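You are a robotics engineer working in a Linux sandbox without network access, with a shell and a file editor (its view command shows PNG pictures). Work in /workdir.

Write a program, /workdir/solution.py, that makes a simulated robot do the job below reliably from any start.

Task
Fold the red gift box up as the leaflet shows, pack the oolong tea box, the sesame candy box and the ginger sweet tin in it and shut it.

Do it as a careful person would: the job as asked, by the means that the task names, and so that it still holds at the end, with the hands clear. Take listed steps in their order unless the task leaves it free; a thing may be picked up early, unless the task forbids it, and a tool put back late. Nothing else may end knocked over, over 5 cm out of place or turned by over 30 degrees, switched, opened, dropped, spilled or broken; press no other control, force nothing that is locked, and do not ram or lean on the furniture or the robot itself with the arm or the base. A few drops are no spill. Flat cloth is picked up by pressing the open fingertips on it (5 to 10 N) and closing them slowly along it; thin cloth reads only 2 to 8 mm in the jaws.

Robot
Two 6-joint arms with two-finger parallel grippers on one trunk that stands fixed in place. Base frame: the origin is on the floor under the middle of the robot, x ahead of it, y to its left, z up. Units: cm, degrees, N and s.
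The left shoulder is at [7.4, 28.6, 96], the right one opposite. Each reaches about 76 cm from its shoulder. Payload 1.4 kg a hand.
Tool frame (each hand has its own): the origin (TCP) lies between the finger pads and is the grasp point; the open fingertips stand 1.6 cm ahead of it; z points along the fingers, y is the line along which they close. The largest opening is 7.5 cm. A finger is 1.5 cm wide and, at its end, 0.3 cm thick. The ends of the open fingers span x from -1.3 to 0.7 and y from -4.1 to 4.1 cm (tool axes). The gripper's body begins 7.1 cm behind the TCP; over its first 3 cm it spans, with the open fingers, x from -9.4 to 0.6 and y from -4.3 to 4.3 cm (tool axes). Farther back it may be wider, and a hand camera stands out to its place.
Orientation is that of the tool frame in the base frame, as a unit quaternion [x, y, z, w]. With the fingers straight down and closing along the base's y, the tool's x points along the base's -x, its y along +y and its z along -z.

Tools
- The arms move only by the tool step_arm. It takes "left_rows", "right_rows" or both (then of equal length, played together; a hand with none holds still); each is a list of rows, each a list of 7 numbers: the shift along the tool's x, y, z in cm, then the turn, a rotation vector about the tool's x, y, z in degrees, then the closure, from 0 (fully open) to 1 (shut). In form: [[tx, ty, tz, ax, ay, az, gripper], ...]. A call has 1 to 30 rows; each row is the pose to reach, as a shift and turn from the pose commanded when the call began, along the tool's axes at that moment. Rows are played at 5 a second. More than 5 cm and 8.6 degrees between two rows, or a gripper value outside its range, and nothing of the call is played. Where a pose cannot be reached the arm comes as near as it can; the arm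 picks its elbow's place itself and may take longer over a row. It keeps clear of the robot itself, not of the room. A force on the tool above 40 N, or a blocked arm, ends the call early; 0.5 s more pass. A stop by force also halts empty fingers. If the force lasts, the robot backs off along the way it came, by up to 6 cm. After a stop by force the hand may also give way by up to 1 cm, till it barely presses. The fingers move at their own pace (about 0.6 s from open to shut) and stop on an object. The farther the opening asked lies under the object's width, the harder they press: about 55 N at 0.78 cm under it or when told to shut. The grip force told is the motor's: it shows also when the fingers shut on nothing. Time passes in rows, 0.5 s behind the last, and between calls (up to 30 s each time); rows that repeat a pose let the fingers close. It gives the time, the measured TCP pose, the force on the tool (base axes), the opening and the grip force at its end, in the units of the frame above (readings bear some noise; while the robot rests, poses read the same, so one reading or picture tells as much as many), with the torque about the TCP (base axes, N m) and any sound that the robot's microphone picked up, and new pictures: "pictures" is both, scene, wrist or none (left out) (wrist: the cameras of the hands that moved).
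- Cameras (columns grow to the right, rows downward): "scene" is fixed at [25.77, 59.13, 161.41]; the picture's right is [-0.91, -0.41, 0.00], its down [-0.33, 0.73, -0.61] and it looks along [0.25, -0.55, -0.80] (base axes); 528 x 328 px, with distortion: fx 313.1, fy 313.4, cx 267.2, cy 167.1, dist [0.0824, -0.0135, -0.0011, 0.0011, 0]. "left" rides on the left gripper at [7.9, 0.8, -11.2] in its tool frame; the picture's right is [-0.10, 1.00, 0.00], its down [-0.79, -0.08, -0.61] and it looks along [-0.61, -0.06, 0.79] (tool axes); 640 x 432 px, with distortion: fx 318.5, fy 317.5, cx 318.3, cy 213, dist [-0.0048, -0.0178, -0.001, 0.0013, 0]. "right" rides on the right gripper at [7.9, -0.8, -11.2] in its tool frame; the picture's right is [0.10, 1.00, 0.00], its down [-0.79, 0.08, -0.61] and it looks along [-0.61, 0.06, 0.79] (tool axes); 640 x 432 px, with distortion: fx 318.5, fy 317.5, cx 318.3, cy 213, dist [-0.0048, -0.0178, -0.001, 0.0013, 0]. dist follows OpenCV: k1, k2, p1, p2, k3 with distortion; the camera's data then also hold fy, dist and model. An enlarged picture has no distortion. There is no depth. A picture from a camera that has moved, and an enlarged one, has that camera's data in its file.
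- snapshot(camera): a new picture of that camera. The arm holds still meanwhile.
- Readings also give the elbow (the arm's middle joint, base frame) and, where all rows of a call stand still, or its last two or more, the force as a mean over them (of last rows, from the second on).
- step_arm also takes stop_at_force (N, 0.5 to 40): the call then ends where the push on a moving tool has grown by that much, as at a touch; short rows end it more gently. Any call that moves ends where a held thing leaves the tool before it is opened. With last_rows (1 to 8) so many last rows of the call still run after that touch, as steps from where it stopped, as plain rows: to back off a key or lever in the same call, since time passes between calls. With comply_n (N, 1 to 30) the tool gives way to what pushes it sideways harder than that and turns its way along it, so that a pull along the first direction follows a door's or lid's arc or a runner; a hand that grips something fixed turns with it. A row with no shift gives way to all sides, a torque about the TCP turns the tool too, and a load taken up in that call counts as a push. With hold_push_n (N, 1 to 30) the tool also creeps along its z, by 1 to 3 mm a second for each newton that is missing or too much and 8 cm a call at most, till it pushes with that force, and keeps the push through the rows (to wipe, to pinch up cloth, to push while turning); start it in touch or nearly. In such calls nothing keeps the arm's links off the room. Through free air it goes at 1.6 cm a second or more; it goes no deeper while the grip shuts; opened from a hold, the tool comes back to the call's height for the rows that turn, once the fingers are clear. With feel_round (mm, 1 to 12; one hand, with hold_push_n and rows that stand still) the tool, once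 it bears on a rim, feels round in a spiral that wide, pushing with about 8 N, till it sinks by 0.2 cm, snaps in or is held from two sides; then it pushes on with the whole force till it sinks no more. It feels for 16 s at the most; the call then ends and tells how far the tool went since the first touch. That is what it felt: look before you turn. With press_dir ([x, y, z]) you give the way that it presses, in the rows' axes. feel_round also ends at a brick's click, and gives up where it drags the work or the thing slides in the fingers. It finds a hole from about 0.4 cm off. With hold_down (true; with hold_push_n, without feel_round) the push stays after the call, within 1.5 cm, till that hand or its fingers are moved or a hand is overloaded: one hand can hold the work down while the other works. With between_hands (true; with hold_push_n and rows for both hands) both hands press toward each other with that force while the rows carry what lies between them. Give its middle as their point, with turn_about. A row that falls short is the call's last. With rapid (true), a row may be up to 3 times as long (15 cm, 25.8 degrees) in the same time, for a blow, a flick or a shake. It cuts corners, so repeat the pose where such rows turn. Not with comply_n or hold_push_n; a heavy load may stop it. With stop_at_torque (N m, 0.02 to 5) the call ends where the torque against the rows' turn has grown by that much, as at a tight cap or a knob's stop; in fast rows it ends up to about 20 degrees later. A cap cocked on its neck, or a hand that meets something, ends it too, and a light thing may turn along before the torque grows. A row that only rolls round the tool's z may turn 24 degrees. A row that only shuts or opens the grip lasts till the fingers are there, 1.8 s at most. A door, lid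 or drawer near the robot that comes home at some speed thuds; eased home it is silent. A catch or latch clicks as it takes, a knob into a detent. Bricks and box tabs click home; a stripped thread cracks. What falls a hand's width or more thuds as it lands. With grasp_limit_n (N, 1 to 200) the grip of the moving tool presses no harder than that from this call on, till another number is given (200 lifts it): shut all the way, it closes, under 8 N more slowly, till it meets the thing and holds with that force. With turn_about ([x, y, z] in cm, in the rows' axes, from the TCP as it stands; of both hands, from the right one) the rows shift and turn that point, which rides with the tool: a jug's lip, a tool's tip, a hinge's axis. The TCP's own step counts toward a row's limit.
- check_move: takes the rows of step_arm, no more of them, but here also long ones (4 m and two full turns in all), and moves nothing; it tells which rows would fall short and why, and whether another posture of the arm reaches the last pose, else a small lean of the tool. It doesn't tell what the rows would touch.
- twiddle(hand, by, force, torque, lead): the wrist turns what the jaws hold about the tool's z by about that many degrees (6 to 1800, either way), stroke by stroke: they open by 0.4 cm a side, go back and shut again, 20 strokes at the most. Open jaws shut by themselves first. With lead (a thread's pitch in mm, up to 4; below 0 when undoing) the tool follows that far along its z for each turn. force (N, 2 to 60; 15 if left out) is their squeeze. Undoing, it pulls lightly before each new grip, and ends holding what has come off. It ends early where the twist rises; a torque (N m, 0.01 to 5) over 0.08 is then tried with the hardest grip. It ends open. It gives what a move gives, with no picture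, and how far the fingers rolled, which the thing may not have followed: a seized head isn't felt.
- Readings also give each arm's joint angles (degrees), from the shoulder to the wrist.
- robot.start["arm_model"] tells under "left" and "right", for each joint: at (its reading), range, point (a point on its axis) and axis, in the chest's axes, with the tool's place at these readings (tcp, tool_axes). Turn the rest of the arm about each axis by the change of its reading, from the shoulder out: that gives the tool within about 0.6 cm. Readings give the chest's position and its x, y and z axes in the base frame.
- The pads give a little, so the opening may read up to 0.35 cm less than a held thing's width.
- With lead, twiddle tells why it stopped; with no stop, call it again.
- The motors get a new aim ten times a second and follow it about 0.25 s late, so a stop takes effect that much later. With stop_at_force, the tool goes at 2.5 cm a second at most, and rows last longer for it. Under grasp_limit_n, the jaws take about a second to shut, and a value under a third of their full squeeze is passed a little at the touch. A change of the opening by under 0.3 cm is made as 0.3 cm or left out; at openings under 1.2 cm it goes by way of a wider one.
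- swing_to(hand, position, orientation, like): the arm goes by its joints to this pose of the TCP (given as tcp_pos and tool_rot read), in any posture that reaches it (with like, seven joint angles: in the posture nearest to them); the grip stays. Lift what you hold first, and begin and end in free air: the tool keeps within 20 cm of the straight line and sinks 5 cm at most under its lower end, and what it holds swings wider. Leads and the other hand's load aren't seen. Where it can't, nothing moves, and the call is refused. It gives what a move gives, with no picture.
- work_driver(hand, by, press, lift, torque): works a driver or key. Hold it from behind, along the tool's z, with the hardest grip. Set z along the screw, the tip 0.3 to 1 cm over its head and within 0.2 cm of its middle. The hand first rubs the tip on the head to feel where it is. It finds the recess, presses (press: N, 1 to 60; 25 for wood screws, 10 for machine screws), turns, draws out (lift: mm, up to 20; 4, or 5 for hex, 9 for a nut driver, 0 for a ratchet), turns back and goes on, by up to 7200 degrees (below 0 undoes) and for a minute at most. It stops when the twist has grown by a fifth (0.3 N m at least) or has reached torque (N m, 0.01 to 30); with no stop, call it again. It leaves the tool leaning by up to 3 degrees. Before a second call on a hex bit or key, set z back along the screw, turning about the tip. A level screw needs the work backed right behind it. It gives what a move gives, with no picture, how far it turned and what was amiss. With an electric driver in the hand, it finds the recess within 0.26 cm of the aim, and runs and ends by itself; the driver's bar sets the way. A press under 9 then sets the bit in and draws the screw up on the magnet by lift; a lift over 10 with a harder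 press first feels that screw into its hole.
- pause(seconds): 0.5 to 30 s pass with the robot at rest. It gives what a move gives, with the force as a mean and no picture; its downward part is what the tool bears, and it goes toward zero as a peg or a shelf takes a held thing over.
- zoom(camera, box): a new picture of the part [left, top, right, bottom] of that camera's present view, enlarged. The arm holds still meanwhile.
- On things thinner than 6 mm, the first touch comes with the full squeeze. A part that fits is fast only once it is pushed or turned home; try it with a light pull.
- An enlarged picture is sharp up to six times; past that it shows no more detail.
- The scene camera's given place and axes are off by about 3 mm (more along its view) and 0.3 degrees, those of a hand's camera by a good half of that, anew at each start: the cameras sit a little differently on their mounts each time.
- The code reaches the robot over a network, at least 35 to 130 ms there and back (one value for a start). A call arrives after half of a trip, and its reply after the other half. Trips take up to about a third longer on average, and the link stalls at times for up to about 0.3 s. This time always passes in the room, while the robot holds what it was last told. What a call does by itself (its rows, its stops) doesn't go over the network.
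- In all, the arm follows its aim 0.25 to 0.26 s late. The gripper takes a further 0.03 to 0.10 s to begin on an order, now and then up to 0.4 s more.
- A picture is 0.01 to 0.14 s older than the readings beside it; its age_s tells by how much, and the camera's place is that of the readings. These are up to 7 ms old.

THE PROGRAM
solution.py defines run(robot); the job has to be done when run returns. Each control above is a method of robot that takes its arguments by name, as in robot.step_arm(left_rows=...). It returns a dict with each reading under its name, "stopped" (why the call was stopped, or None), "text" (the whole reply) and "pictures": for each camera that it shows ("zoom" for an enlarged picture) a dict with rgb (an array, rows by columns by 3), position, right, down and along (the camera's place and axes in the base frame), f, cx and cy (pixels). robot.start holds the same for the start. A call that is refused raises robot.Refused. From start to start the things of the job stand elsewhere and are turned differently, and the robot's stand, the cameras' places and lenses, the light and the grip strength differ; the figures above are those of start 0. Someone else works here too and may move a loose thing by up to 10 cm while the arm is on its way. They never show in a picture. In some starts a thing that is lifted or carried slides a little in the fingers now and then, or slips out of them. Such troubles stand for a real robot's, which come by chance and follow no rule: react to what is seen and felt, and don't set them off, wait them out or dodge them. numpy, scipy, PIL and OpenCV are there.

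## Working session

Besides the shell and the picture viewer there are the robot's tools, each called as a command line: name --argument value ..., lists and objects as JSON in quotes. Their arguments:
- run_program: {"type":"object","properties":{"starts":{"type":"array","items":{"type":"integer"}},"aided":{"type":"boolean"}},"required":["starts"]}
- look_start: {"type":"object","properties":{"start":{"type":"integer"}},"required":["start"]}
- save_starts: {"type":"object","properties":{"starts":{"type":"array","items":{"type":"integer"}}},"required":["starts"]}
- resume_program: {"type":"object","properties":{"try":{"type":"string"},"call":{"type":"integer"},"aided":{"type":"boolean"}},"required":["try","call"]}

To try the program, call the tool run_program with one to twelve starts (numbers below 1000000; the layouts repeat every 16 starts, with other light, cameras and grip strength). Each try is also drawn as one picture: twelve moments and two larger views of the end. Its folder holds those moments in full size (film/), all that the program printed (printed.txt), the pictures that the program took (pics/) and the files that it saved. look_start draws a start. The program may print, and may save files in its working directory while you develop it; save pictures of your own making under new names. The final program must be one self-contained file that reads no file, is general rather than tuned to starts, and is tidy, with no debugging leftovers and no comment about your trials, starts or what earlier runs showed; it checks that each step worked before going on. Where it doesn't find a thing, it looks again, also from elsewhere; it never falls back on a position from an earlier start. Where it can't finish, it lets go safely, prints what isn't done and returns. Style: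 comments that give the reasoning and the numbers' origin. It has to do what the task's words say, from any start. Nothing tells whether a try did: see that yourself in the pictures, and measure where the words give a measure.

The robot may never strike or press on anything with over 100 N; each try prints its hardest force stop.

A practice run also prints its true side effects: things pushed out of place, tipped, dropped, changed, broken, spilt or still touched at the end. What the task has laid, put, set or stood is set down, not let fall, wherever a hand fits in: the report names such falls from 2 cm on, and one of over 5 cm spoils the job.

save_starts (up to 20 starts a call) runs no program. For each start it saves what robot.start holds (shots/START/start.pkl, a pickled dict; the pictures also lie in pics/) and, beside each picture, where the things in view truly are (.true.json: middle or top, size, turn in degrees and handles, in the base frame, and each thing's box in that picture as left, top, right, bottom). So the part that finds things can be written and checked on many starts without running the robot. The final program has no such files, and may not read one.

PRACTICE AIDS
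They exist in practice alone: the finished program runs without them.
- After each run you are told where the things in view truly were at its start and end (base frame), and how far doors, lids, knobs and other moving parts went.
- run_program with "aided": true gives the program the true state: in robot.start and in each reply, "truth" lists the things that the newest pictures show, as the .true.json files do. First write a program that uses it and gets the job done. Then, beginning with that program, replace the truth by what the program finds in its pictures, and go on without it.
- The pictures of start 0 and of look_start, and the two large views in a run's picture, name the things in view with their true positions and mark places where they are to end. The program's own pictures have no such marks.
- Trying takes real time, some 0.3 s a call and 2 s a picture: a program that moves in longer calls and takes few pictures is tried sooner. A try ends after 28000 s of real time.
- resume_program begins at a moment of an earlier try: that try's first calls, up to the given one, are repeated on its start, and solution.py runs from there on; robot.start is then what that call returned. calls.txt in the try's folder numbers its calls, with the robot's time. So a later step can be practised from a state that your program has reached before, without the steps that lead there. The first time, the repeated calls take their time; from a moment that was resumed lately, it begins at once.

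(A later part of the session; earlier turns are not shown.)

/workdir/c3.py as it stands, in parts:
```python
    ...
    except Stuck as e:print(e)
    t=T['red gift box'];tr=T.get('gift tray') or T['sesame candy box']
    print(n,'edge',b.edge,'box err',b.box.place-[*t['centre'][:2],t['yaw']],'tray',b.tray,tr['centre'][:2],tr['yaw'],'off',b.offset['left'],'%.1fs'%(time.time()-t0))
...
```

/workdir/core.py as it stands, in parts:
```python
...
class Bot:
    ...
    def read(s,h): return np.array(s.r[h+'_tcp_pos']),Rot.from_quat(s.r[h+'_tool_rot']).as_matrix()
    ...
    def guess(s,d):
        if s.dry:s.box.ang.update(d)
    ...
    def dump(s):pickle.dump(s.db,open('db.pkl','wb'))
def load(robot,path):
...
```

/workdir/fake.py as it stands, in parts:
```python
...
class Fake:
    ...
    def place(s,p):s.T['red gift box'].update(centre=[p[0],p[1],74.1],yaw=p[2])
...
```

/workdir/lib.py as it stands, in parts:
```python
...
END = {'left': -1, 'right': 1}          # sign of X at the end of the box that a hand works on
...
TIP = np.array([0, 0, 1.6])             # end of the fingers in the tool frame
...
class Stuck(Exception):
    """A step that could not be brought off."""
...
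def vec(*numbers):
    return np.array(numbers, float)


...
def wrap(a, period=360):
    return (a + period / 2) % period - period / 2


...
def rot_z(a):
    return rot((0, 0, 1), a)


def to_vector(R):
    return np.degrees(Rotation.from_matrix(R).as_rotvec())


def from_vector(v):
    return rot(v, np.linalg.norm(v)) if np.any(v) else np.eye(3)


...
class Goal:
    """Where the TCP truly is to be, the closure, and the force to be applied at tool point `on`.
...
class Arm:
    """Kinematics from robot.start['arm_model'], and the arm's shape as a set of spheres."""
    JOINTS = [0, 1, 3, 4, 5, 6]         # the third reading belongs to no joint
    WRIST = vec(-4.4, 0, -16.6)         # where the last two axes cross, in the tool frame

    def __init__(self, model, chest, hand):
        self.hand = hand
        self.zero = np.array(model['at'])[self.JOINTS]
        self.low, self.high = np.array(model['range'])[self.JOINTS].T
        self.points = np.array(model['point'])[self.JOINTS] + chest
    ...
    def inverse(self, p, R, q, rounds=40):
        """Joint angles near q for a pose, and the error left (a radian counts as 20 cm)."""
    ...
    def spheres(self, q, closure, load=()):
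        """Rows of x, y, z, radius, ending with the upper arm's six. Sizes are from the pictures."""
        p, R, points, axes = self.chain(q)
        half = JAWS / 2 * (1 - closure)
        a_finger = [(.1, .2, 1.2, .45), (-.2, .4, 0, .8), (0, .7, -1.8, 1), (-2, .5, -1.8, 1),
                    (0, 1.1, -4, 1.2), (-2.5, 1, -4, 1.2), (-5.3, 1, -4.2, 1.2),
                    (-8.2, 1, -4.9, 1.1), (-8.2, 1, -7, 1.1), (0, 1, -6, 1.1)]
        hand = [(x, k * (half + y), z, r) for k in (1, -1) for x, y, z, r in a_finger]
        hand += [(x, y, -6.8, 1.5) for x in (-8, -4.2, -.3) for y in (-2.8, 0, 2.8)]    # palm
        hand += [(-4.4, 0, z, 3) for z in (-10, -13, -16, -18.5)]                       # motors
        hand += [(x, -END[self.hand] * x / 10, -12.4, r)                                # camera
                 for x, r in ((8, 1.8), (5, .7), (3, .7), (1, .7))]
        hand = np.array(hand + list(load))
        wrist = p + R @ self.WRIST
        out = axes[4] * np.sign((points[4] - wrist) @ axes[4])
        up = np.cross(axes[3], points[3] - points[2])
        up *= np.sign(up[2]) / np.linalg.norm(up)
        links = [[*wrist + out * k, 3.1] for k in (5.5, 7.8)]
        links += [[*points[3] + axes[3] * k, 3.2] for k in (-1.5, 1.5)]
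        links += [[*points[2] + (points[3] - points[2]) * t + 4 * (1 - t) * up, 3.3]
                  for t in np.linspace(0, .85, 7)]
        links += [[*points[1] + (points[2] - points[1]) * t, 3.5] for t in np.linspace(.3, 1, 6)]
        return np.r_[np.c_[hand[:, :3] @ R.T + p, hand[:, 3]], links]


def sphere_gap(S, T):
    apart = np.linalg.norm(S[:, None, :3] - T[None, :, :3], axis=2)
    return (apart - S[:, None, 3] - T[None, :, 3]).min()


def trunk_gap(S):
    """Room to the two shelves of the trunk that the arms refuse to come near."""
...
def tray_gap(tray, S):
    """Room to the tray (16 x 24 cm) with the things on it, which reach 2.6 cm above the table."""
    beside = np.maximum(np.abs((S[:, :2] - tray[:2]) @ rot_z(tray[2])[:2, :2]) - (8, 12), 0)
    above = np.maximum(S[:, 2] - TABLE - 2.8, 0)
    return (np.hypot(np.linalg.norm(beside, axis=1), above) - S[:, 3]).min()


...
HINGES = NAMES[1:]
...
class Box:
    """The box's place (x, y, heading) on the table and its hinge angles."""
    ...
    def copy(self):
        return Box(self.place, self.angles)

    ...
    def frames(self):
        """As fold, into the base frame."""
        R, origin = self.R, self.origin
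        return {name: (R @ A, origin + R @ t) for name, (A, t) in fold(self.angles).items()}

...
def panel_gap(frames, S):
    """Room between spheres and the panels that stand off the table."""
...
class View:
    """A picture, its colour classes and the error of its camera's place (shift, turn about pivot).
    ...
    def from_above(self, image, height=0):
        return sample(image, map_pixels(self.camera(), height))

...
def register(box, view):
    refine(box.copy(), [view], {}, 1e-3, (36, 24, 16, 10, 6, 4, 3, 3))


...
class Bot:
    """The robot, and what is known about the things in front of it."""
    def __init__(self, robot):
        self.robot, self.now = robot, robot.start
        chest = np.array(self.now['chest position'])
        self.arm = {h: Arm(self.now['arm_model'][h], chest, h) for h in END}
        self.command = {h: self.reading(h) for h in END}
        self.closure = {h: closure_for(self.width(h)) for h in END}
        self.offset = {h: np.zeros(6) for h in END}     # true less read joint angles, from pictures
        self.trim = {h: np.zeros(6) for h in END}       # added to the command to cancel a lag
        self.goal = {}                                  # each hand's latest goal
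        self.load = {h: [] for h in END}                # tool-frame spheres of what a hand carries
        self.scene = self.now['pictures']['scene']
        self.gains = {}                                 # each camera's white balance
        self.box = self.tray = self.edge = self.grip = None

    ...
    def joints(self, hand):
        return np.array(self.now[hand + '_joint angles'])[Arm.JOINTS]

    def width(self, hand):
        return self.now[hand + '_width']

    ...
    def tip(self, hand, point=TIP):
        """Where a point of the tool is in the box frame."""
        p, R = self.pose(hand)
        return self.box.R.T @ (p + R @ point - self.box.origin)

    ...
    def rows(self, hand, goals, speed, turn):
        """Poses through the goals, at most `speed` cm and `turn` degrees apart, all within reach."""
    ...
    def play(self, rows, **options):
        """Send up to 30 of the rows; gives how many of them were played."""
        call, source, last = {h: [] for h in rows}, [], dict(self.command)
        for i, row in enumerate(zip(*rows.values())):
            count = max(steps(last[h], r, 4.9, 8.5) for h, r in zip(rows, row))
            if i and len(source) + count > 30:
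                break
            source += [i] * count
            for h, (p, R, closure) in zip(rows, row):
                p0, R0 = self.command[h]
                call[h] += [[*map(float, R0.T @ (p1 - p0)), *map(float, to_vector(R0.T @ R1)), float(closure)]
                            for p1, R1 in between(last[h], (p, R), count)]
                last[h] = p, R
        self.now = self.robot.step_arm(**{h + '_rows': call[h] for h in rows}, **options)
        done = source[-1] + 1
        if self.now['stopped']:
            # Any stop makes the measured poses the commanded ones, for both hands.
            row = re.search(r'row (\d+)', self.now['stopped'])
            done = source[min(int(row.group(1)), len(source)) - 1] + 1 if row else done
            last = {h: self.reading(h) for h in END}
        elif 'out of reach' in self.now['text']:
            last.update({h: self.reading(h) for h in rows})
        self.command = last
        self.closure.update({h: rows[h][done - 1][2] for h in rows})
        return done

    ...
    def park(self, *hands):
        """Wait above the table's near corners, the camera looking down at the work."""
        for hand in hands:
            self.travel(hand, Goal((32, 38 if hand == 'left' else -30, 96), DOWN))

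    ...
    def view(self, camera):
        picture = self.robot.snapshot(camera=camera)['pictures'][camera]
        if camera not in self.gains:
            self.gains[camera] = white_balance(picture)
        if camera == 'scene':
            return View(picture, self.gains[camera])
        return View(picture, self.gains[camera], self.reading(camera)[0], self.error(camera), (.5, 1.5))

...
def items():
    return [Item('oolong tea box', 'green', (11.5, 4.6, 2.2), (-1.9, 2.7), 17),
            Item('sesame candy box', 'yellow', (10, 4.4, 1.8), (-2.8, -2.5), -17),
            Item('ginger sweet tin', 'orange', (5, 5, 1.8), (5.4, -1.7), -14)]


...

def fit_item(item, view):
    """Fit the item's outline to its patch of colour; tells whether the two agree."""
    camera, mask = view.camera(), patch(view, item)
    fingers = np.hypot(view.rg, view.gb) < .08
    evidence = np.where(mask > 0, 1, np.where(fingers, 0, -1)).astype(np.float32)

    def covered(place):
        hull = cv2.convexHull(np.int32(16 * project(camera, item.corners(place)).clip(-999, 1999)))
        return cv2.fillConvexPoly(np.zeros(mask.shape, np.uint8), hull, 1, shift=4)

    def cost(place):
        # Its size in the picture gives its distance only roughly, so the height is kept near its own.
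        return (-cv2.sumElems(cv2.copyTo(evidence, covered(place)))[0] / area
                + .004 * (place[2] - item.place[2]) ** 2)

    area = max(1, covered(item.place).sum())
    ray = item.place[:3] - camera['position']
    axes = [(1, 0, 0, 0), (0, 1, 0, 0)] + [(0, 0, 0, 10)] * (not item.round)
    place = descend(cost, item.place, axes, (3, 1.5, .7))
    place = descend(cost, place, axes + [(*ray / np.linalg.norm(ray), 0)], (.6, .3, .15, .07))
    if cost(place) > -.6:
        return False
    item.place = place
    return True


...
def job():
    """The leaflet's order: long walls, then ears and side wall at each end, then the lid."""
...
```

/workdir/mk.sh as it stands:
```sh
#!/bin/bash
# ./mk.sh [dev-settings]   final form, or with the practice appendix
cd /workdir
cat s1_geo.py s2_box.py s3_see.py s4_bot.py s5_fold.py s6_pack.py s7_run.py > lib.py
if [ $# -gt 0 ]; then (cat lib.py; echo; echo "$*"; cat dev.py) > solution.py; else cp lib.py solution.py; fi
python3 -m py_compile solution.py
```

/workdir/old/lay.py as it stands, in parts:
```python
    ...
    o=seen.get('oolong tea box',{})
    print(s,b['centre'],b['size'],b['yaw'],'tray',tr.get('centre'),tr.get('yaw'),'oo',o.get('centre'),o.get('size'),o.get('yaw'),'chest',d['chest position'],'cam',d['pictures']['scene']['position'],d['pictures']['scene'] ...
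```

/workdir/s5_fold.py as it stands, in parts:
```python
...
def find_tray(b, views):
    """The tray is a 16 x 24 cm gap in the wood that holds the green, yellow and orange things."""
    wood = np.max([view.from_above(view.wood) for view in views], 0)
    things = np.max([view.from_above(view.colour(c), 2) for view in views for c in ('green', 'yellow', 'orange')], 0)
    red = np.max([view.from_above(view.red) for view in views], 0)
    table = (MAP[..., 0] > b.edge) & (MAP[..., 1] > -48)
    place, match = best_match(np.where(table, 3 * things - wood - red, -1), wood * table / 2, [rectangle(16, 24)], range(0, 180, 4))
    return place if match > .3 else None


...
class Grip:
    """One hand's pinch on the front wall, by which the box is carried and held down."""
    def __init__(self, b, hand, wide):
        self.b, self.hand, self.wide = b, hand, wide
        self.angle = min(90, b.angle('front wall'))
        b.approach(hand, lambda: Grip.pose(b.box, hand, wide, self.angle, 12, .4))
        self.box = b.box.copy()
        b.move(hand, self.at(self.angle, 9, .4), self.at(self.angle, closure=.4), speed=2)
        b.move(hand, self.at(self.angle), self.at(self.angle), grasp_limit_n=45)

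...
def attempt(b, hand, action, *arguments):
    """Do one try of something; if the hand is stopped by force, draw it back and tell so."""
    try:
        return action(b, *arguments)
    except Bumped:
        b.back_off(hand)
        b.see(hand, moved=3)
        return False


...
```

View /workdir/v.png

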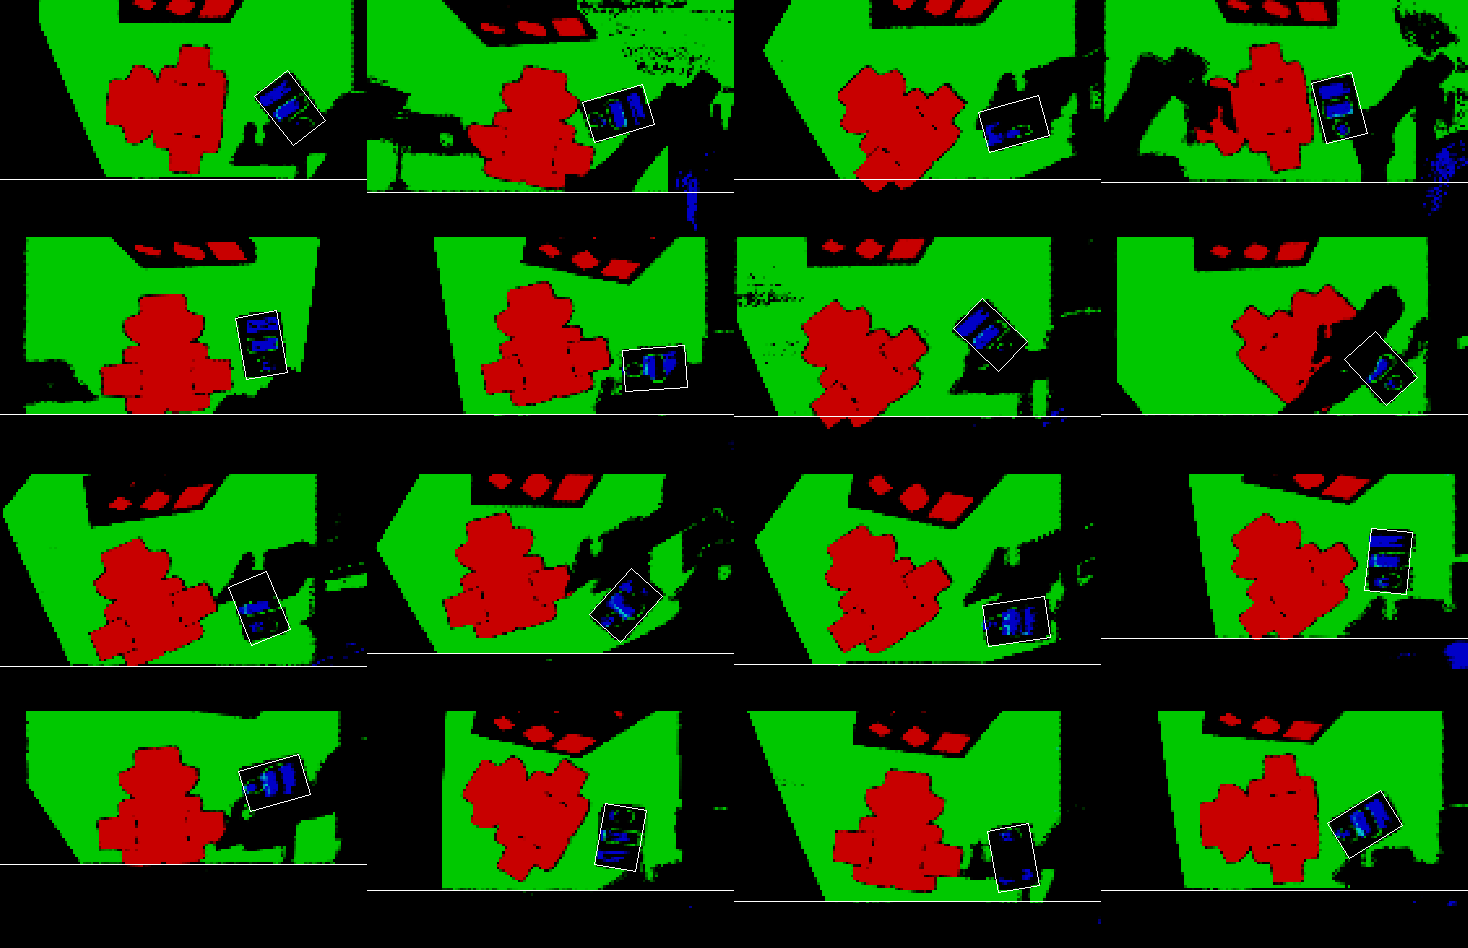

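```bash
cd /workdir && sed -i 's/    wood = np.max(\[view.from_above(view.wood) for view in views\], 0)\n    things/XX/' s5_fold.py && python3 - <<'E'
s=open('/workdir/s5_fold.py').read()
s=s.replace("    wood = np.max([view.from_above(view.wood) for view in views], 0)\n","    wood = np.max([view.from_above(view.wood, 1) for view in views], 0)\n")
open('/workdir/s5_fold.py','w').write(s)
E
cat > dev.py <<'E'

# ================= practice appendix (MODE='truth'|'vision', RESUME=(run,step index), STOP=step index)
import pickle,sys,os,time,copy,traceback
MODE=globals().get('MODE','vision');RESUME=globals().get('RESUME');STOP=globals().get('STOP',99);FILM=globals().get('FILM',0)
np.set_printoptions(precision=1,suppress=True,linewidth=200)
LOG=open('log.txt','w');REC=open('rec.pkl','wb');TRUTH={};CLOCK=[0,0]
def log(*a):print('%4d %6.1f'%(CLOCK[1],CLOCK[0]),*a,file=LOG,flush=True)
def short(k):return k.replace('left ','L').replace('right ','R').replace(' wall','').replace(' ','')
def where(skip=('go','move','track','play','see','look','approach','travel','<lambda>','measure','park','call','back_off','wait','where','<listcomp>','<dictcomp>')):
    f=sys._getframe(1)
    while f.f_code.co_name in skip or f.f_code.co_name.startswith('d_'):f=f.f_back
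    return f'{f.f_code.co_name}:{f.f_lineno}'
class Spy:
    def __init__(s,r):s.r=r;s.start=r.start;s.Refused=r.Refused;s.note(r.start)
    def note(s,r):
        CLOCK[0]=r.get('t',CLOCK[0])
        for t in r.get('truth') or []:TRUTH[t['name'].replace('red gift box ','')]=dict(t,t=CLOCK[0],n=CLOCK[1])
    def __getattr__(s,k):
        def call(**kw):
            try:r=getattr(s.r,k)(**kw)
            except s.Refused as e:log('REFUSED',where(),k,str(e)[:300]);raise
            CLOCK[1]+=1;s.note(r)
            extra=[l for l in r['text'].split('\n') if l.strip() and not re.match(r'(t:|left_|right_|chest|scene|left:|right:|zoom|truth|It is shown|pic)',l)]
            if k=='step_arm' and (r['stopped'] or extra):log('  !',where(),[h[0] for h in kw if 'rows' in h],r['stopped'] or '',' | '.join(extra)[:230])
            return r
        return call
def true_box(b):
    t=TRUTH['red gift box'];return Box([*t['centre'][:2],b.box.place[2]+wrap(t['yaw']-b.box.place[2])],{k:TRUTH[k]['now'] if k in TRUTH else b.box.angles[k] for k in HINGES})
def meta(v):return dict({k:x for k,x in v.picture.items() if k!='rgb'},hash=int(v.picture['rgb'].sum(dtype=np.int64)),shape=v.picture['rgb'].shape,pivot=v.pivot,prior=v.prior,doubt=v.doubt,gains=v.gains)
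_vi=View.__init__
def d_vi(s,picture,gains,*a,**k):_vi(s,picture,gains,*a,**k);s.gains=gains
View.__init__=d_vi
_follow=follow;BOT=[None]
def follow(box,views,hinges,moved):
    b=BOT[0];prior=box.copy();w=where(skip=('follow','see','approach','measure','<lambda>'));T=None
    if TRUTH:b.view('scene');T=true_box(b)
    stale=[k for k in HINGES if k not in TRUTH or TRUTH[k]['t']<CLOCK[0]-1.5] if T else []
    pickle.dump(dict(kind='box',n=CLOCK[1],where=w,prior=(prior.place,prior.angles),hinges=hinges,moved=moved,views=[meta(v) for v in views],truth=T and (T.place,T.angles),stale=stale,
                     tilt=T and TRUTH['red gift box'].get('tilt'),q={h:b.joints(h) for h in END},closure=dict(b.closure),offset=copy.deepcopy(b.offset)),REC);REC.flush()
    if MODE=='truth':
        box.place=T.place;box.angles.update({k:T.angles[k] for k in HINGES if k not in stale})
        for v in views[1:]:register(box,v)
    else:_follow(box,views,hinges,moved)
    txt=' '.join('%s=%.0f%s'%(short(k),box.angles[k],'' if MODE=='truth' or not T else '(%s%.0f)'%('~'*(k in stale),T.angles[k]))+'~'*(k in stale and MODE=='truth') for k in HINGES
                 if k in hinges or T and abs(T.angles[k]-prior.angles[k])>3.5 and k not in stale)
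    log('see',w,box.place,('err %s'%(box.place-T.place) if MODE!='truth' else '')+(' tilt %s'%TRUTH['red gift box'].get('tilt'))*bool(TRUTH['red gift box'].get('tilt')) if T else '',txt,'hits',[v.hits for v in views])
_fb=find_blank
def find_blank(b):
    ok=_fb(b);log('blank',ok,b.box and b.box.place,true_box(b).place if TRUTH and b.box else '','tray',b.tray,'edge',b.edge)
    if MODE=='truth':b.box.place=true_box(b).place
    return ok
_fi=fit_item
def fit_item(item,view):
    before=item.place.copy();ok=_fi(item,view);t=TRUTH.get(item.name)
    pickle.dump(dict(kind='item',n=CLOCK[1],name=item.name,prior=before,views=[meta(view)],truth=t),REC);REC.flush()
    log('item',where(skip=('fit_item',)),item.name[:6],ok,item.place,'moved',item.place-before,t and (t['centre'],t['yaw'],t.get('tilt')));return ok
_learn=Bot.learn
def d_learn(b,hand,view):
    _learn(b,hand,view);d=view.error-view.prior
    if view.hits<=30 or np.abs(d[:3]).max()>.7:log('  learn',where(),hand,'hits',view.hits,d)
Bot.learn=d_learn
_go=Bot.go
def d_go(b,goals,**kw):
    try:return _go(b,goals,**kw)
    finally:
        if FILM:
            log('    go',where(),*['%s tip %s goal %s F %s w %.2f'%(h[0],b.tip(h),b.box.R.T@(b.goal[h].p+b.goal[h].R@TIP-b.box.origin),b.box.R.T@b.now[h+'_force'],b.width(h)) for h in goals if b.box])
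            if FILM>1 and TRUTH:b.view('scene');log('      ',' '.join('%s=%.0f'%(short(k),x['now']) for k,x in TRUTH.items() if 'now' in x and abs(x['now']-b.box.angles.get(k,0))>2),true_box(b).place,TRUTH['red gift box'].get('tilt'))
Bot.go=d_go
_bp=Bot.best_place
def d_bp(b,*a):p=_bp(b,*a);log('place',where(),p);return p
Bot.best_place=d_bp
_co=carry_out;STEP=[0]
def carry_out(b,step,*a):
    i=STEP[0];STEP[0]+=1
    if RESUME and i<RESUME[1]:return
    if i>=STOP:raise Stuck('practice stop')
    g=b.grip and {k:(v if k!='box' else (v.place,v.angles)) for k,v in b.grip.__dict__.items() if k!='b'}
    st={k:v for k,v in b.__dict__.items() if k not in('robot','now','arm','box','grip','goal')}
    pickle.dump((st,MODEL[0],b.box and (b.box.place,b.box.angles),g,{h:x.__dict__ for h,x in b.goal.items()},TRUTH,CLOCK),open(f'step{i}.pkl','wb'))
    log('=== STEP',i,step.__name__,*[getattr(x,'name',x) for x in a],'real %.0f'%(time.time()-T0))
    try:_co(b,step,*a)
    except Exception as e:log('FAILED',repr(e)[:200]);raise
_init=Bot.__init__;MODEL=[None];T0=time.time()
def d_init(b,robot):
    BOT[0]=b
    if not RESUME:MODEL[0]={k:robot.start[k] for k in('arm_model','chest position')};return _init(b,robot)
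    st,MODEL[0],box,g,goal,tr,ck=pickle.load(open(f'/workdir/runs/{RESUME[0]}/step{RESUME[1]}.pkl','rb'))
    robot.start={**robot.start,**MODEL[0],'pictures':{'scene':st['scene']}};now=dict(robot.start)
    if 'left_tcp_pos' not in now:robot.start.update(robot.r.pause(seconds=.5));robot.start['pictures']={'scene':st['scene']};ck[1]+=1
    _init(b,robot);b.__dict__.update(st);b.box=box and Box(*box);CLOCK[1]=ck[1]
    if TRUTH or MODE=='truth':
        for k,v in tr.items():TRUTH.setdefault(k,v)
    if g:b.grip=Grip.__new__(Grip);b.grip.__dict__.update(g,b=b,box=Box(*g['box']))
    for h,x in goal.items():b.goal[h]=Goal.__new__(Goal);b.goal[h].__dict__.update(x)
Bot.__init__=d_init
_run=run
def run(robot):
    try:_run(Spy(robot))
    except Exception:log(traceback.format_exc()[-900:]);raise
    log('=== END real %.0f'%(time.time()-T0))
E
cat > dry.py <<'E'
"""kinematics-only dry run of lib.py: python3 dry.py STARTS"""
import json,pickle,sys,time
import lib
from lib import *
np.set_printoptions(precision=1,suppress=True,linewidth=200)
class Fake:
    class Refused(Exception):pass
    def __init__(s,n):
        s.start=pickle.load(open(f'/workdir/shots/{n}/start.pkl','rb'));T=s.T={}
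        for c in('scene','left','right'):
            for t in json.load(open(f'/workdir/shots/{n}/pics/000_{c}.true.json'))['things']:T[t['name']]=t
        s.r=dict(s.start);s.n=s.rows=s.pics=s.t=0;s.told={};s.q={h:np.array(s.r[h+'_joint angles'])[Arm.JOINTS] for h in END};s.g=dict.fromkeys(END,0);s.w=.2
    def step_arm(s,left_rows=None,right_rows=None,**kw):
        b=s.b;rows={h:x for h,x in(('left',left_rows),('right',right_rows)) if x};cmd=dict(b.command);w=np.zeros(6)+99;s.n+=1;F=b.box.frames() if b.box else {}
        n=len(list(rows.values())[0]);assert n<=30;s.t+=n/5+.6
        for i in range(n):
            for h in rows:
                r=np.array(rows[h][i]);p,R=b.command[h];new=(p+R@r[:3],R@from_vector(r[3:6]))
                assert np.linalg.norm(new[0]-cmd[h][0])<5 and np.linalg.norm(to_vector(new[1].T@cmd[h][1]))<8.6
                cmd[h]=new;s.g[h]=r[6];s.q[h]=b.arm[h].inverse(*new,s.q[h])[0]
            if i%2 and i<n-1:continue
            S={h:b.arm[h].spheres(s.q[h],s.g[h]) for h in END}
            for h in rows:
                a=b.arm[h];free=b.goal[h].raw
                w=np.minimum(w,[s.q[h][2]-14,np.minimum(s.q[h]-a.low,a.high-s.q[h]).min()-3,sphere_gap(S['left'],S['right'])-1,trunk_gap(S[h])-.3,
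                   panel_gap(F,S[h])+.3 if free else 9,tray_gap(b.tray,S[h][np.r_[4:10,14:len(S[h])]] if s.packing else S[h])+1.5*s.packing if b.tray is not None else 9])
        if w.min()<0:
            f=sys._getframe(1)
            while f.f_code.co_name in('go','move','park','track','travel','play','approach'):f=f.f_back
            k=f'{f.f_code.co_name}:{f.f_lineno}'+''.join(h[0] for h in rows);s.told[k]=np.minimum(s.told.get(k,99),w)
        s.r=dict(s.r,text='click',stopped=None)
        for h in END:
            p,R=cmd[h];q=s.q[h];g=b.goal.get(h)
            if g is not None and g.force is not None:p,R=g.p,g.R;q=b.arm[h].inverse(p,R,q)[0]
            s.r.update({h+'_tcp_pos':list(p),h+'_tool_rot':list(Rotation.from_matrix(R).as_quat()),h+'_joint angles':list(np.insert(q,2,0)),h+'_width':max(s.w,7.5*(1-s.g[h]))})
        return s.r
    def pause(s,seconds):s.t+=seconds;return s.r
def main(n):
    F=Fake(n);b=F.b=Bot(F);t=F.T['red gift box'];tr=F.T.get('gift tray') or F.T['sesame candy box'];F.packing=0
    def survey(b):b.park('left','right');b.box=Box([*t['centre'][:2],t['yaw']]);b.tray=vec(*tr['centre'][:2],tr['yaw']);b.edge=[21.5,16.5,21.5,20.5,22.5,22.5,21.5,22.5,16.5,21.5,17.5,27.5,31.5,21.5,17.5,21.5][n]
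    def see(*hands,guess=(),moved=1):
        F.pics+=1+len(hands)
        for k,(a,_) in dict(guess).items():b.box.angles[k]={140:150,143:150}.get(a,a)
        if 'tuck flap' in guess and guess['tuck flap'][0]==58:b.box.angles['lid']=-11
    def look(h):F.pics+=1
    def tracks(b,goal):
        T=_t(b,goal);d0,d1=[T['left'][i]-T['right'][i] for i in(0,-1)];a=wrap(np.degrees(np.arctan2(*d1[::-1])-np.arctan2(*d0[::-1])))
        F.next=vec(*T['left'][-1]+rot_z(a)[:2,:2]@(b.box.place[:2]-T['left'][0]),b.box.place[2]+a);return T
    def fb(b):b.box.place=F.next;F.drags+=1;F.pics+=4;return True
    def fi(b,it):x=F.T[it.name];it.place=vec(*x['centre'][:2],74.4,x['yaw']);F.w=it.size[1];F.packing=1
    F.drags=0;lib.survey=survey;b.see=see;b.look=look;lib.drag_tracks=tracks;lib.find_blank=fb;lib.find_item=fi;lib.fit_item=lambda *a:True;b.view=lambda c:0
    out=[];bp=b.best_place;b.best_place=lambda *a:out.append(bp(*a)) or out[-1];plans=[];lib.plan_grasp=lambda *a:plans.append(_pg(*a)) or plans[-1];t0=time.process_time()
    for what,step,*a in job():
        if step is fold_wing:F.w=.2;F.packing=0
        try:step(b,*a)
        except Stuck as e:print('STUCK',what,e);break
    print(n,'calls',F.n,'pics',F.pics,'t %.0f'%F.t,'cpu %.0f'%(time.process_time()-t0),'drags',F.drags,*out,[tuple(int(x) for x in p) for p in plans])
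    print('   ','; '.join(k+' '+' '.join('%s%.1f'%(nm,x) for nm,x in zip(('elbow','limit','arms','trunk','panel','tray'),w) if x<0) for k,w in F.told.items()))
_t=drag_tracks;_pg=plan_grasp
for n in sys.argv[1:]:main(int(n))
E
./mk.sh && timeout 550 python3 dry.py 15
```

```text
15 calls 480 pics 133 t 1103 cpu 25 drags 1 [45. 17.  0.] [ 43.  22. -88.] [ 44.5  12.5 -90. ] [  41.   12. -122.] [ 42.5  12.  -91. ] [ 42.5  12.  -91. ] [ 41.  11. -92.] [(210, 25, 0), (210, 40, 0), (180, 40, 0)]
    __init__:1067l trunk-0.1; __init__:1068l trunk-0.1; carry:1101l trunk-0.0
```

```bash
cd /workdir && ./mk.sh "MODE='truth'" && cat > lg.sh <<'E'
#!/bin/bash
# lg.sh RUN [from-step [to-step]]
R=$(ls -d /workdir/runs/$1* | tail -1); echo $R
awk -v a=${2:-0} -v b=${3:-99} '/=== STEP/{s=$5} s>=a&&s<=b' $R/log.txt | grep -v "${X:-zzzz}" | cut -c1-${W:-190} | head -${N:-200}
E
(timeout 900 python3 dry.py 0 1 2 3 4 5 6 7 8 9 10 11 12 13 14 > dry.txt 2>&1 &)
```

```text
(no output)
```

run_program --starts '[15,0,4]' --aided true

```text
start 15: the program ran to its end; ended at 552 s after 410 calls; force stops 0; side effects: none; picture: runs/074_start15/film.png
truly, at the start (base frame, cm): red gift box middle [48.7, 10.7, 74.1], turned 4.0 degrees; oolong tea box middle [50.7, -26.3, 75.5], turned 30.0 degrees; red gift box inside top [48.7, 11.1, 74.3], turned 4.0 degrees; sesame candy box middle [46.9, -19.7, 75.3], turned 30.0 degrees; ginger sweet tin middle [43.0, -12.9, 75.3], turned 30.0 degrees; red gift box left wall top middle [31.3, 9.5, 74.1], turned to 0.0 degrees (shut 90.0, open 0.0); red gift box left outer wall middle [35.0, 9.7, 74.1], turned to 0.0 degrees (shut 90.0, open 0.0); red gift box left inner wall middle [27.6, 9.2, 74.1], turned to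 0.0 degrees (shut 90.0, open 0.0); red gift box left back ear middle [35.2, 19.4, 74.1], turned to 0.0 degrees (shut 90.0, open 0.0); red gift box left front ear middle [36.6, 0.1, 74.1], turned to -0.0 degrees (shut 90.0, open 0.0); red gift box left lid wing middle [35.6, 29.3, 74.1], turned to 0.0 degrees (shut 90.0, open 0.0); red gift box back wall middle [48.0, 20.5, 74.1], turned to -0.0 degrees (shut 90.0, open 0.0); red gift box front wall middle [49.4, 1.0, 74.1], turned to 0.0 degrees (shut 90.0, open 0.0); red gift box lid middle [47.3, 30.1, 74.1], turned to 0.0 degrees (shut 90.0, open 0.0); red gift box right outer wall middle [62.4, 11.7, 74.1], turned to 0.0 degrees (shut 90.0, open 0.0); red gift box right back ear middle [60.9, 21.3, 74.1], turned to 0.0 degrees (shut 90.0, open 0.0)
truly, at the end (base frame, cm): red gift box middle [44.4, 23.3, 74.1], turned -87.0 degrees; oolong tea box middle [50.7, -26.3, 75.5], turned 30.0 degrees; red gift box inside top [44.8, 23.3, 74.3], turned -87.0 degrees; sesame candy box middle [46.9, -19.7, 75.3], turned 30.0 degrees; ginger sweet tin middle [43.0, -12.9, 75.3], turned 30.0 degrees; red gift box left front ear middle [35.3, 35.1, 77.3], turned to -33.4 degrees (shut 90.0, open 0.0); red gift box left lid wing middle [49.9, 35.4, 87.3], turned to 0.0 degrees (shut 90.0, open 0.0); red gift box tuck flap middle [49.8, 23.6, 96.4], turned to 3.4 degrees (shut 90.0, open 0.0); red gift box left wall top middle [43.3, 40.7, 74.2], turned to -0.0 degrees (shut 90.0, open 0.0); red gift box front wall middle [37.7, 22.9, 77.5], turned to 84.5 degrees (shut 90.0, open 0.0); red gift box left outer wall middle [43.5, 37.0, 74.2], turned to 0.7 degrees (shut 90.0, open 0.0); red gift box left inner wall middle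 [43.1, 44.4, 74.3], turned to -0.0 degrees (shut 90.0, open 0.0); red gift box lid middle [50.6, 23.6, 87.2], turned to 6.5 degrees (shut 90.0, open 0.0); red gift box left back ear middle [51.4, 36.3, 77.4], turned to -26.5 degrees (shut 90.0, open 0.0); gift tray middle [46.9, -19.7, 74.7], turned 30.0 degrees; red gift box back wall middle [50.9, 23.7, 77.6], turned to 87.6 degrees (shut 90.0, open 0.0)
truly, parts that move: red gift box left wall top turns from 90 (shut) to 0 (open) degrees: 0 at the start, 0 to 0 on the way, -0 at the end; red gift box left outer wall turns from 90 (shut) to 0 (open) degrees: 0 at the start, 0 to 1 on the way, 0.7 at the end; red gift box left inner wall turns from 90 (shut) to 0 (open) degrees: 0 at the start, 0 to 0 on the way, -0 at the end; red gift box left back ear turns from 90 (shut) to 0 (open) degrees: 0 at the start, -50.1 to 0.1 on the way, -26.5 at the end; red gift box left front ear turns from 90 (shut) to 0 (open) degrees: -0 at the start, -68.4 to -0 on the way, -33.4 at the end; red gift box left lid wing turns from 90 (shut) to 0 (open) degrees: 0 at the start, 0 to 0.1 on the way, 0 at the end; red gift box back wall turns from 90 (shut) to 0 (open) degrees: -0 at the start, -0 to 153.5 on the way, 87.6 at the end; red gift box front wall turns from 90 (shut) to 0 (open) degrees: 0 at the start, 0 to 158.1 on the way, 84.5 at the end
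Giving up: the tabs of the right wall do not click in. Not done: lock the side wall on the right; fold the ears in on the left; lock the side wall on the left; fold the lid's tuck flap; set the box ready for packing; pack the oolong tea box; pack the sesame candy box; pack the ginger sweet tin; fold the lid's left wing; fold the lid's right wing; shut the lid.

start 0: the program ran to its end; ended at 489 s after 339 calls; force stops 1, the hardest at 40 N; side effects: none; picture: runs/074_start0/film.png
truly, at the start (base frame, cm): red gift box middle [48.0, 7.3, 74.1], turned -5.0 degrees; oolong tea box middle [54.4, -26.2, 75.5], turned 125.0 degrees; red gift box inside top [48.1, 7.7, 74.3], turned -5.0 degrees; sesame candy box middle [48.2, -30.6, 75.3], turned 125.0 degrees; ginger sweet tin middle [41.9, -35.1, 75.3], turned 125.0 degrees; red gift box left inner wall middle [27.0, 9.4, 74.1], turned to 0.0 degrees (shut 90.0, open 0.0); red gift box left wall top middle [30.6, 9.0, 74.1], turned to 0.0 degrees (shut 90.0, open 0.0); red gift box left outer wall middle [34.4, 8.7, 74.1], turned to 0.0 degrees (shut 90.0, open 0.0); red gift box left front ear middle [34.3, -1.1, 74.1], turned to -0.0 degrees (shut 90.0, open 0.0); red gift box left back ear middle [36.2, 18.2, 74.1], turned to 0.0 degrees (shut 90.0, open 0.0); red gift box front wall middle [47.1, -2.4, 74.1], turned to 0.0 degrees (shut 90.0, open 0.0); red gift box left lid wing middle [38.2, 27.9, 74.1], turned to 0.0 degrees (shut 90.0, open 0.0); red gift box back wall middle [49.0, 17.1, 74.1], turned to -0.0 degrees (shut 90.0, open 0.0); gift tray middle [48.2, -30.6, 74.7], turned 125.0 degrees; red gift box lid middle [49.9, 26.7, 74.1], turned to 0.0 degrees (shut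 90.0, open 0.0); red gift box right front ear middle [59.9, -3.5, 74.1], turned to -0.0 degrees (shut 90.0, open 0.0)
truly, at the end (base frame, cm): red gift box middle [44.4, 7.3, 74.2], turned 32.0 degrees; oolong tea box middle [54.4, -26.2, 75.5], turned 125.0 degrees; red gift box inside top [44.2, 7.6, 74.3], turned 32.0 degrees; sesame candy box middle [48.2, -30.6, 75.3], turned 125.0 degrees; ginger sweet tin middle [41.9, -35.1, 75.3], turned 125.0 degrees; red gift box tuck flap middle [34.4, 23.2, 92.6], turned to 4.3 degrees (shut 90.0, open 0.0); red gift box right lid wing middle [46.8, 25.6, 84.6], turned to 0.0 degrees (shut 90.0, open 0.0); red gift box lid middle [36.8, 19.3, 84.5], turned to 11.0 degrees (shut 90.0, open 0.0); gift tray middle [48.2, -30.6, 74.7], turned 125.0 degrees; red gift box left lid wing middle [26.9, 13.1, 84.6], turned to 0.0 degrees (shut 90.0, open 0.0); red gift box back wall middle [39.8, 14.6, 76.7], turned to 47.8 degrees (shut 90.0, open 0.0); red gift box right back ear middle [50.7, 21.4, 76.6], turned to 0.0 degrees (shut 90.0, open 0.0); red gift box left front ear middle [37.7, -6.0, 77.3], turned to -17.0 degrees (shut 90.0, open 0.0); red gift box left inner wall middle [26.5, -4.0, 74.2], turned to -0.0 degrees (shut 90.0, open 0.0); red gift box left wall top middle [29.6, -2.0, 74.2], turned to 0.0 degrees (shut 90.0, open 0.0); red gift box left back ear middle [28.9, 7.7, 76.6], turned to -0.0 degrees (shut 90.0, open 0.0)
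truly, parts that move: red gift box left inner wall turns from 90 (shut) to 0 (open) degrees: 0 at the start, 0 to 0 on the way, -0 at the end; red gift box left wall top turns from 90 (shut) to 0 (open) degrees: 0 at the start, 0 to 0 on the way, 0 at the end; red gift box left outer wall turns from 90 (shut) to 0 (open) degrees: 0 at the start, -0.2 to 2.1 on the way, -0 at the end; red gift box left front ear turns from 90 (shut) to 0 (open) degrees: -0 at the start, -34 to -0 on the way, -17 at the end; red gift box left back ear turns from 90 (shut) to 0 (open) degrees: 0 at the start, 0 to 0.1 on the way, -0 at the end; red gift box front wall turns from 90 (shut) to 0 (open) degrees: 0 at the start, 0 to 148.4 on the way, 81.8 at the end; red gift box left lid wing turns from 90 (shut) to 0 (open) degrees: 0 at the start, 0 to 0 on the way, 0 at the end; red gift box back wall turns from 90 (shut) to 0 (open) degrees: -0 at the start, -0 to 92.6 on the way, 47.8 at the end
Giving up: the back wall does not stay up. Not done: raise the back wall; fold the ears in on the right; lock the side wall on the right; fold the ears in on the left; lock the side wall on the left; fold the lid's tuck flap; set the box ready for packing; pack the oolong tea box; pack the sesame candy box; pack the ginger sweet tin; fold the lid's left wing; fold the lid's right wing; shut the lid.

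start 4: the program ran to its end; ended at 660 s after 494 calls; force stops 0; side effects: none; picture: runs/074_start4/film.png
truly, at the start (base frame, cm): red gift box middle [36.2, 15.2, 74.1], turned -87.0 degrees; oolong tea box middle [56.4, -20.7, 75.5], turned 97.0 degrees; red gift box inside top [36.6, 15.2, 74.3], turned -87.0 degrees; sesame candy box middle [48.9, -21.7, 75.3], turned 97.0 degrees; ginger sweet tin middle [41.2, -22.7, 75.3], turned 97.0 degrees; red gift box front wall middle [26.4, 14.6, 74.1], turned to 0.0 degrees (shut 90.0, open 0.0); red gift box right front ear middle [27.2, 1.8, 74.1], turned to -0.0 degrees (shut 90.0, open 0.0); red gift box right outer wall middle [36.9, 1.4, 74.1], turned to 0.0 degrees (shut 90.0, open 0.0); red gift box left front ear middle [25.8, 27.5, 74.1], turned to -0.0 degrees (shut 90.0, open 0.0); red gift box back wall middle [46.0, 15.7, 74.1], turned to -0.0 degrees (shut 90.0, open 0.0); red gift box left outer wall middle [35.5, 28.9, 74.1], turned to 0.0 degrees (shut 90.0, open 0.0); red gift box right wall top middle [37.1, -2.3, 74.1], turned to 0.0 degrees (shut 90.0, open 0.0); red gift box right back ear middle [46.5, 2.8, 74.1], turned to 0.0 degrees (shut 90.0, open 0.0); red gift box left wall top middle [35.3, 32.6, 74.1], turned to 0.0 degrees (shut 90.0, open 0.0); red gift box right inner wall middle [37.3, -6.0, 74.1], turned to 0.0 degrees (shut 90.0, open 0.0); red gift box left back ear middle [45.2, 28.5, 74.1], turned to 0.0 degrees (shut 90.0, open 0.0)
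truly, at the end (base frame, cm): red gift box middle [43.9, 22.3, 74.1], turned -86.0 degrees; oolong tea box middle [56.4, -20.7, 75.5], turned 97.0 degrees; red gift box inside top [44.3, 22.3, 74.3], turned -86.0 degrees; sesame candy box middle [48.9, -21.7, 75.3], turned 97.0 degrees; ginger sweet tin middle [41.2, -22.7, 75.3], turned 97.0 degrees; red gift box left front ear middle [35.7, 34.5, 77.4], turned to -14.8 degrees (shut 90.0, open 0.0); red gift box left lid wing middle [49.0, 34.4, 87.3], turned to 0.1 degrees (shut 90.0, open 0.0); red gift box tuck flap middle [48.9, 22.7, 96.4], turned to 4.3 degrees (shut 90.0, open 0.0); red gift box left wall top middle [42.7, 39.7, 74.2], turned to -0.0 degrees (shut 90.0, open 0.0); red gift box left outer wall middle [42.9, 36.0, 74.2], turned to 0.6 degrees (shut 90.0, open 0.0); red gift box lid middle [49.9, 22.7, 87.2], turned to 5.0 degrees (shut 90.0, open 0.0); red gift box front wall middle [37.3, 21.8, 77.5], turned to 86.2 degrees (shut 90.0, open 0.0); red gift box left inner wall middle [42.4, 43.4, 74.3], turned to 0.0 degrees (shut 90.0, open 0.0); gift tray middle [48.9, -21.7, 74.7], turned 97.0 degrees; red gift box back wall middle [50.3, 22.8, 77.6], turned to 89.6 degrees (shut 90.0, open 0.0); red gift box right front ear middle [40.9, 11.8, 77.6], turned to 84.3 degrees (shut 90.0, open 0.0)
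truly, parts that move: red gift box front wall turns from 90 (shut) to 0 (open) degrees: 0 at the start, 0 to 148.1 on the way, 86.2 at the end; red gift box right front ear turns from 90 (shut) to 0 (open) degrees: -0 at the start, -32.7 to 151.5 on the way, 84.3 at the end; red gift box right outer wall turns from 90 (shut) to 0 (open) degrees: 0 at the start, 0 to 9.6 on the way, 0 at the end; red gift box left front ear turns from 90 (shut) to 0 (open) degrees: -0 at the start, -32.7 to 0.2 on the way, -14.8 at the end; red gift box back wall turns from 90 (shut) to 0 (open) degrees: -0 at the start, -0 to 153.8 on the way, 89.6 at the end; red gift box left outer wall turns from 90 (shut) to 0 (open) degrees: 0 at the start, 0 to 2 on the way, 0.6 at the end; red gift box right wall top turns from 90 (shut) to 0 (open) degrees: 0 at the start, -0.3 to 14.9 on the way, -0.3 at the end; red gift box right back ear turns from 90 (shut) to 0 (open) degrees: 0 at the start, -51.3 to 154 on the way, 92.2 at the end
Giving up: the tabs of the right wall do not click in. Not done: lock the side wall on the right; fold the ears in on the left; lock the side wall on the left; fold the lid's tuck flap; set the box ready for packing; pack the oolong tea box; pack the sesame candy box; pack the ginger sweet tin; fold the lid's left wing; fold the lid's right wing; shut the lid.
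```

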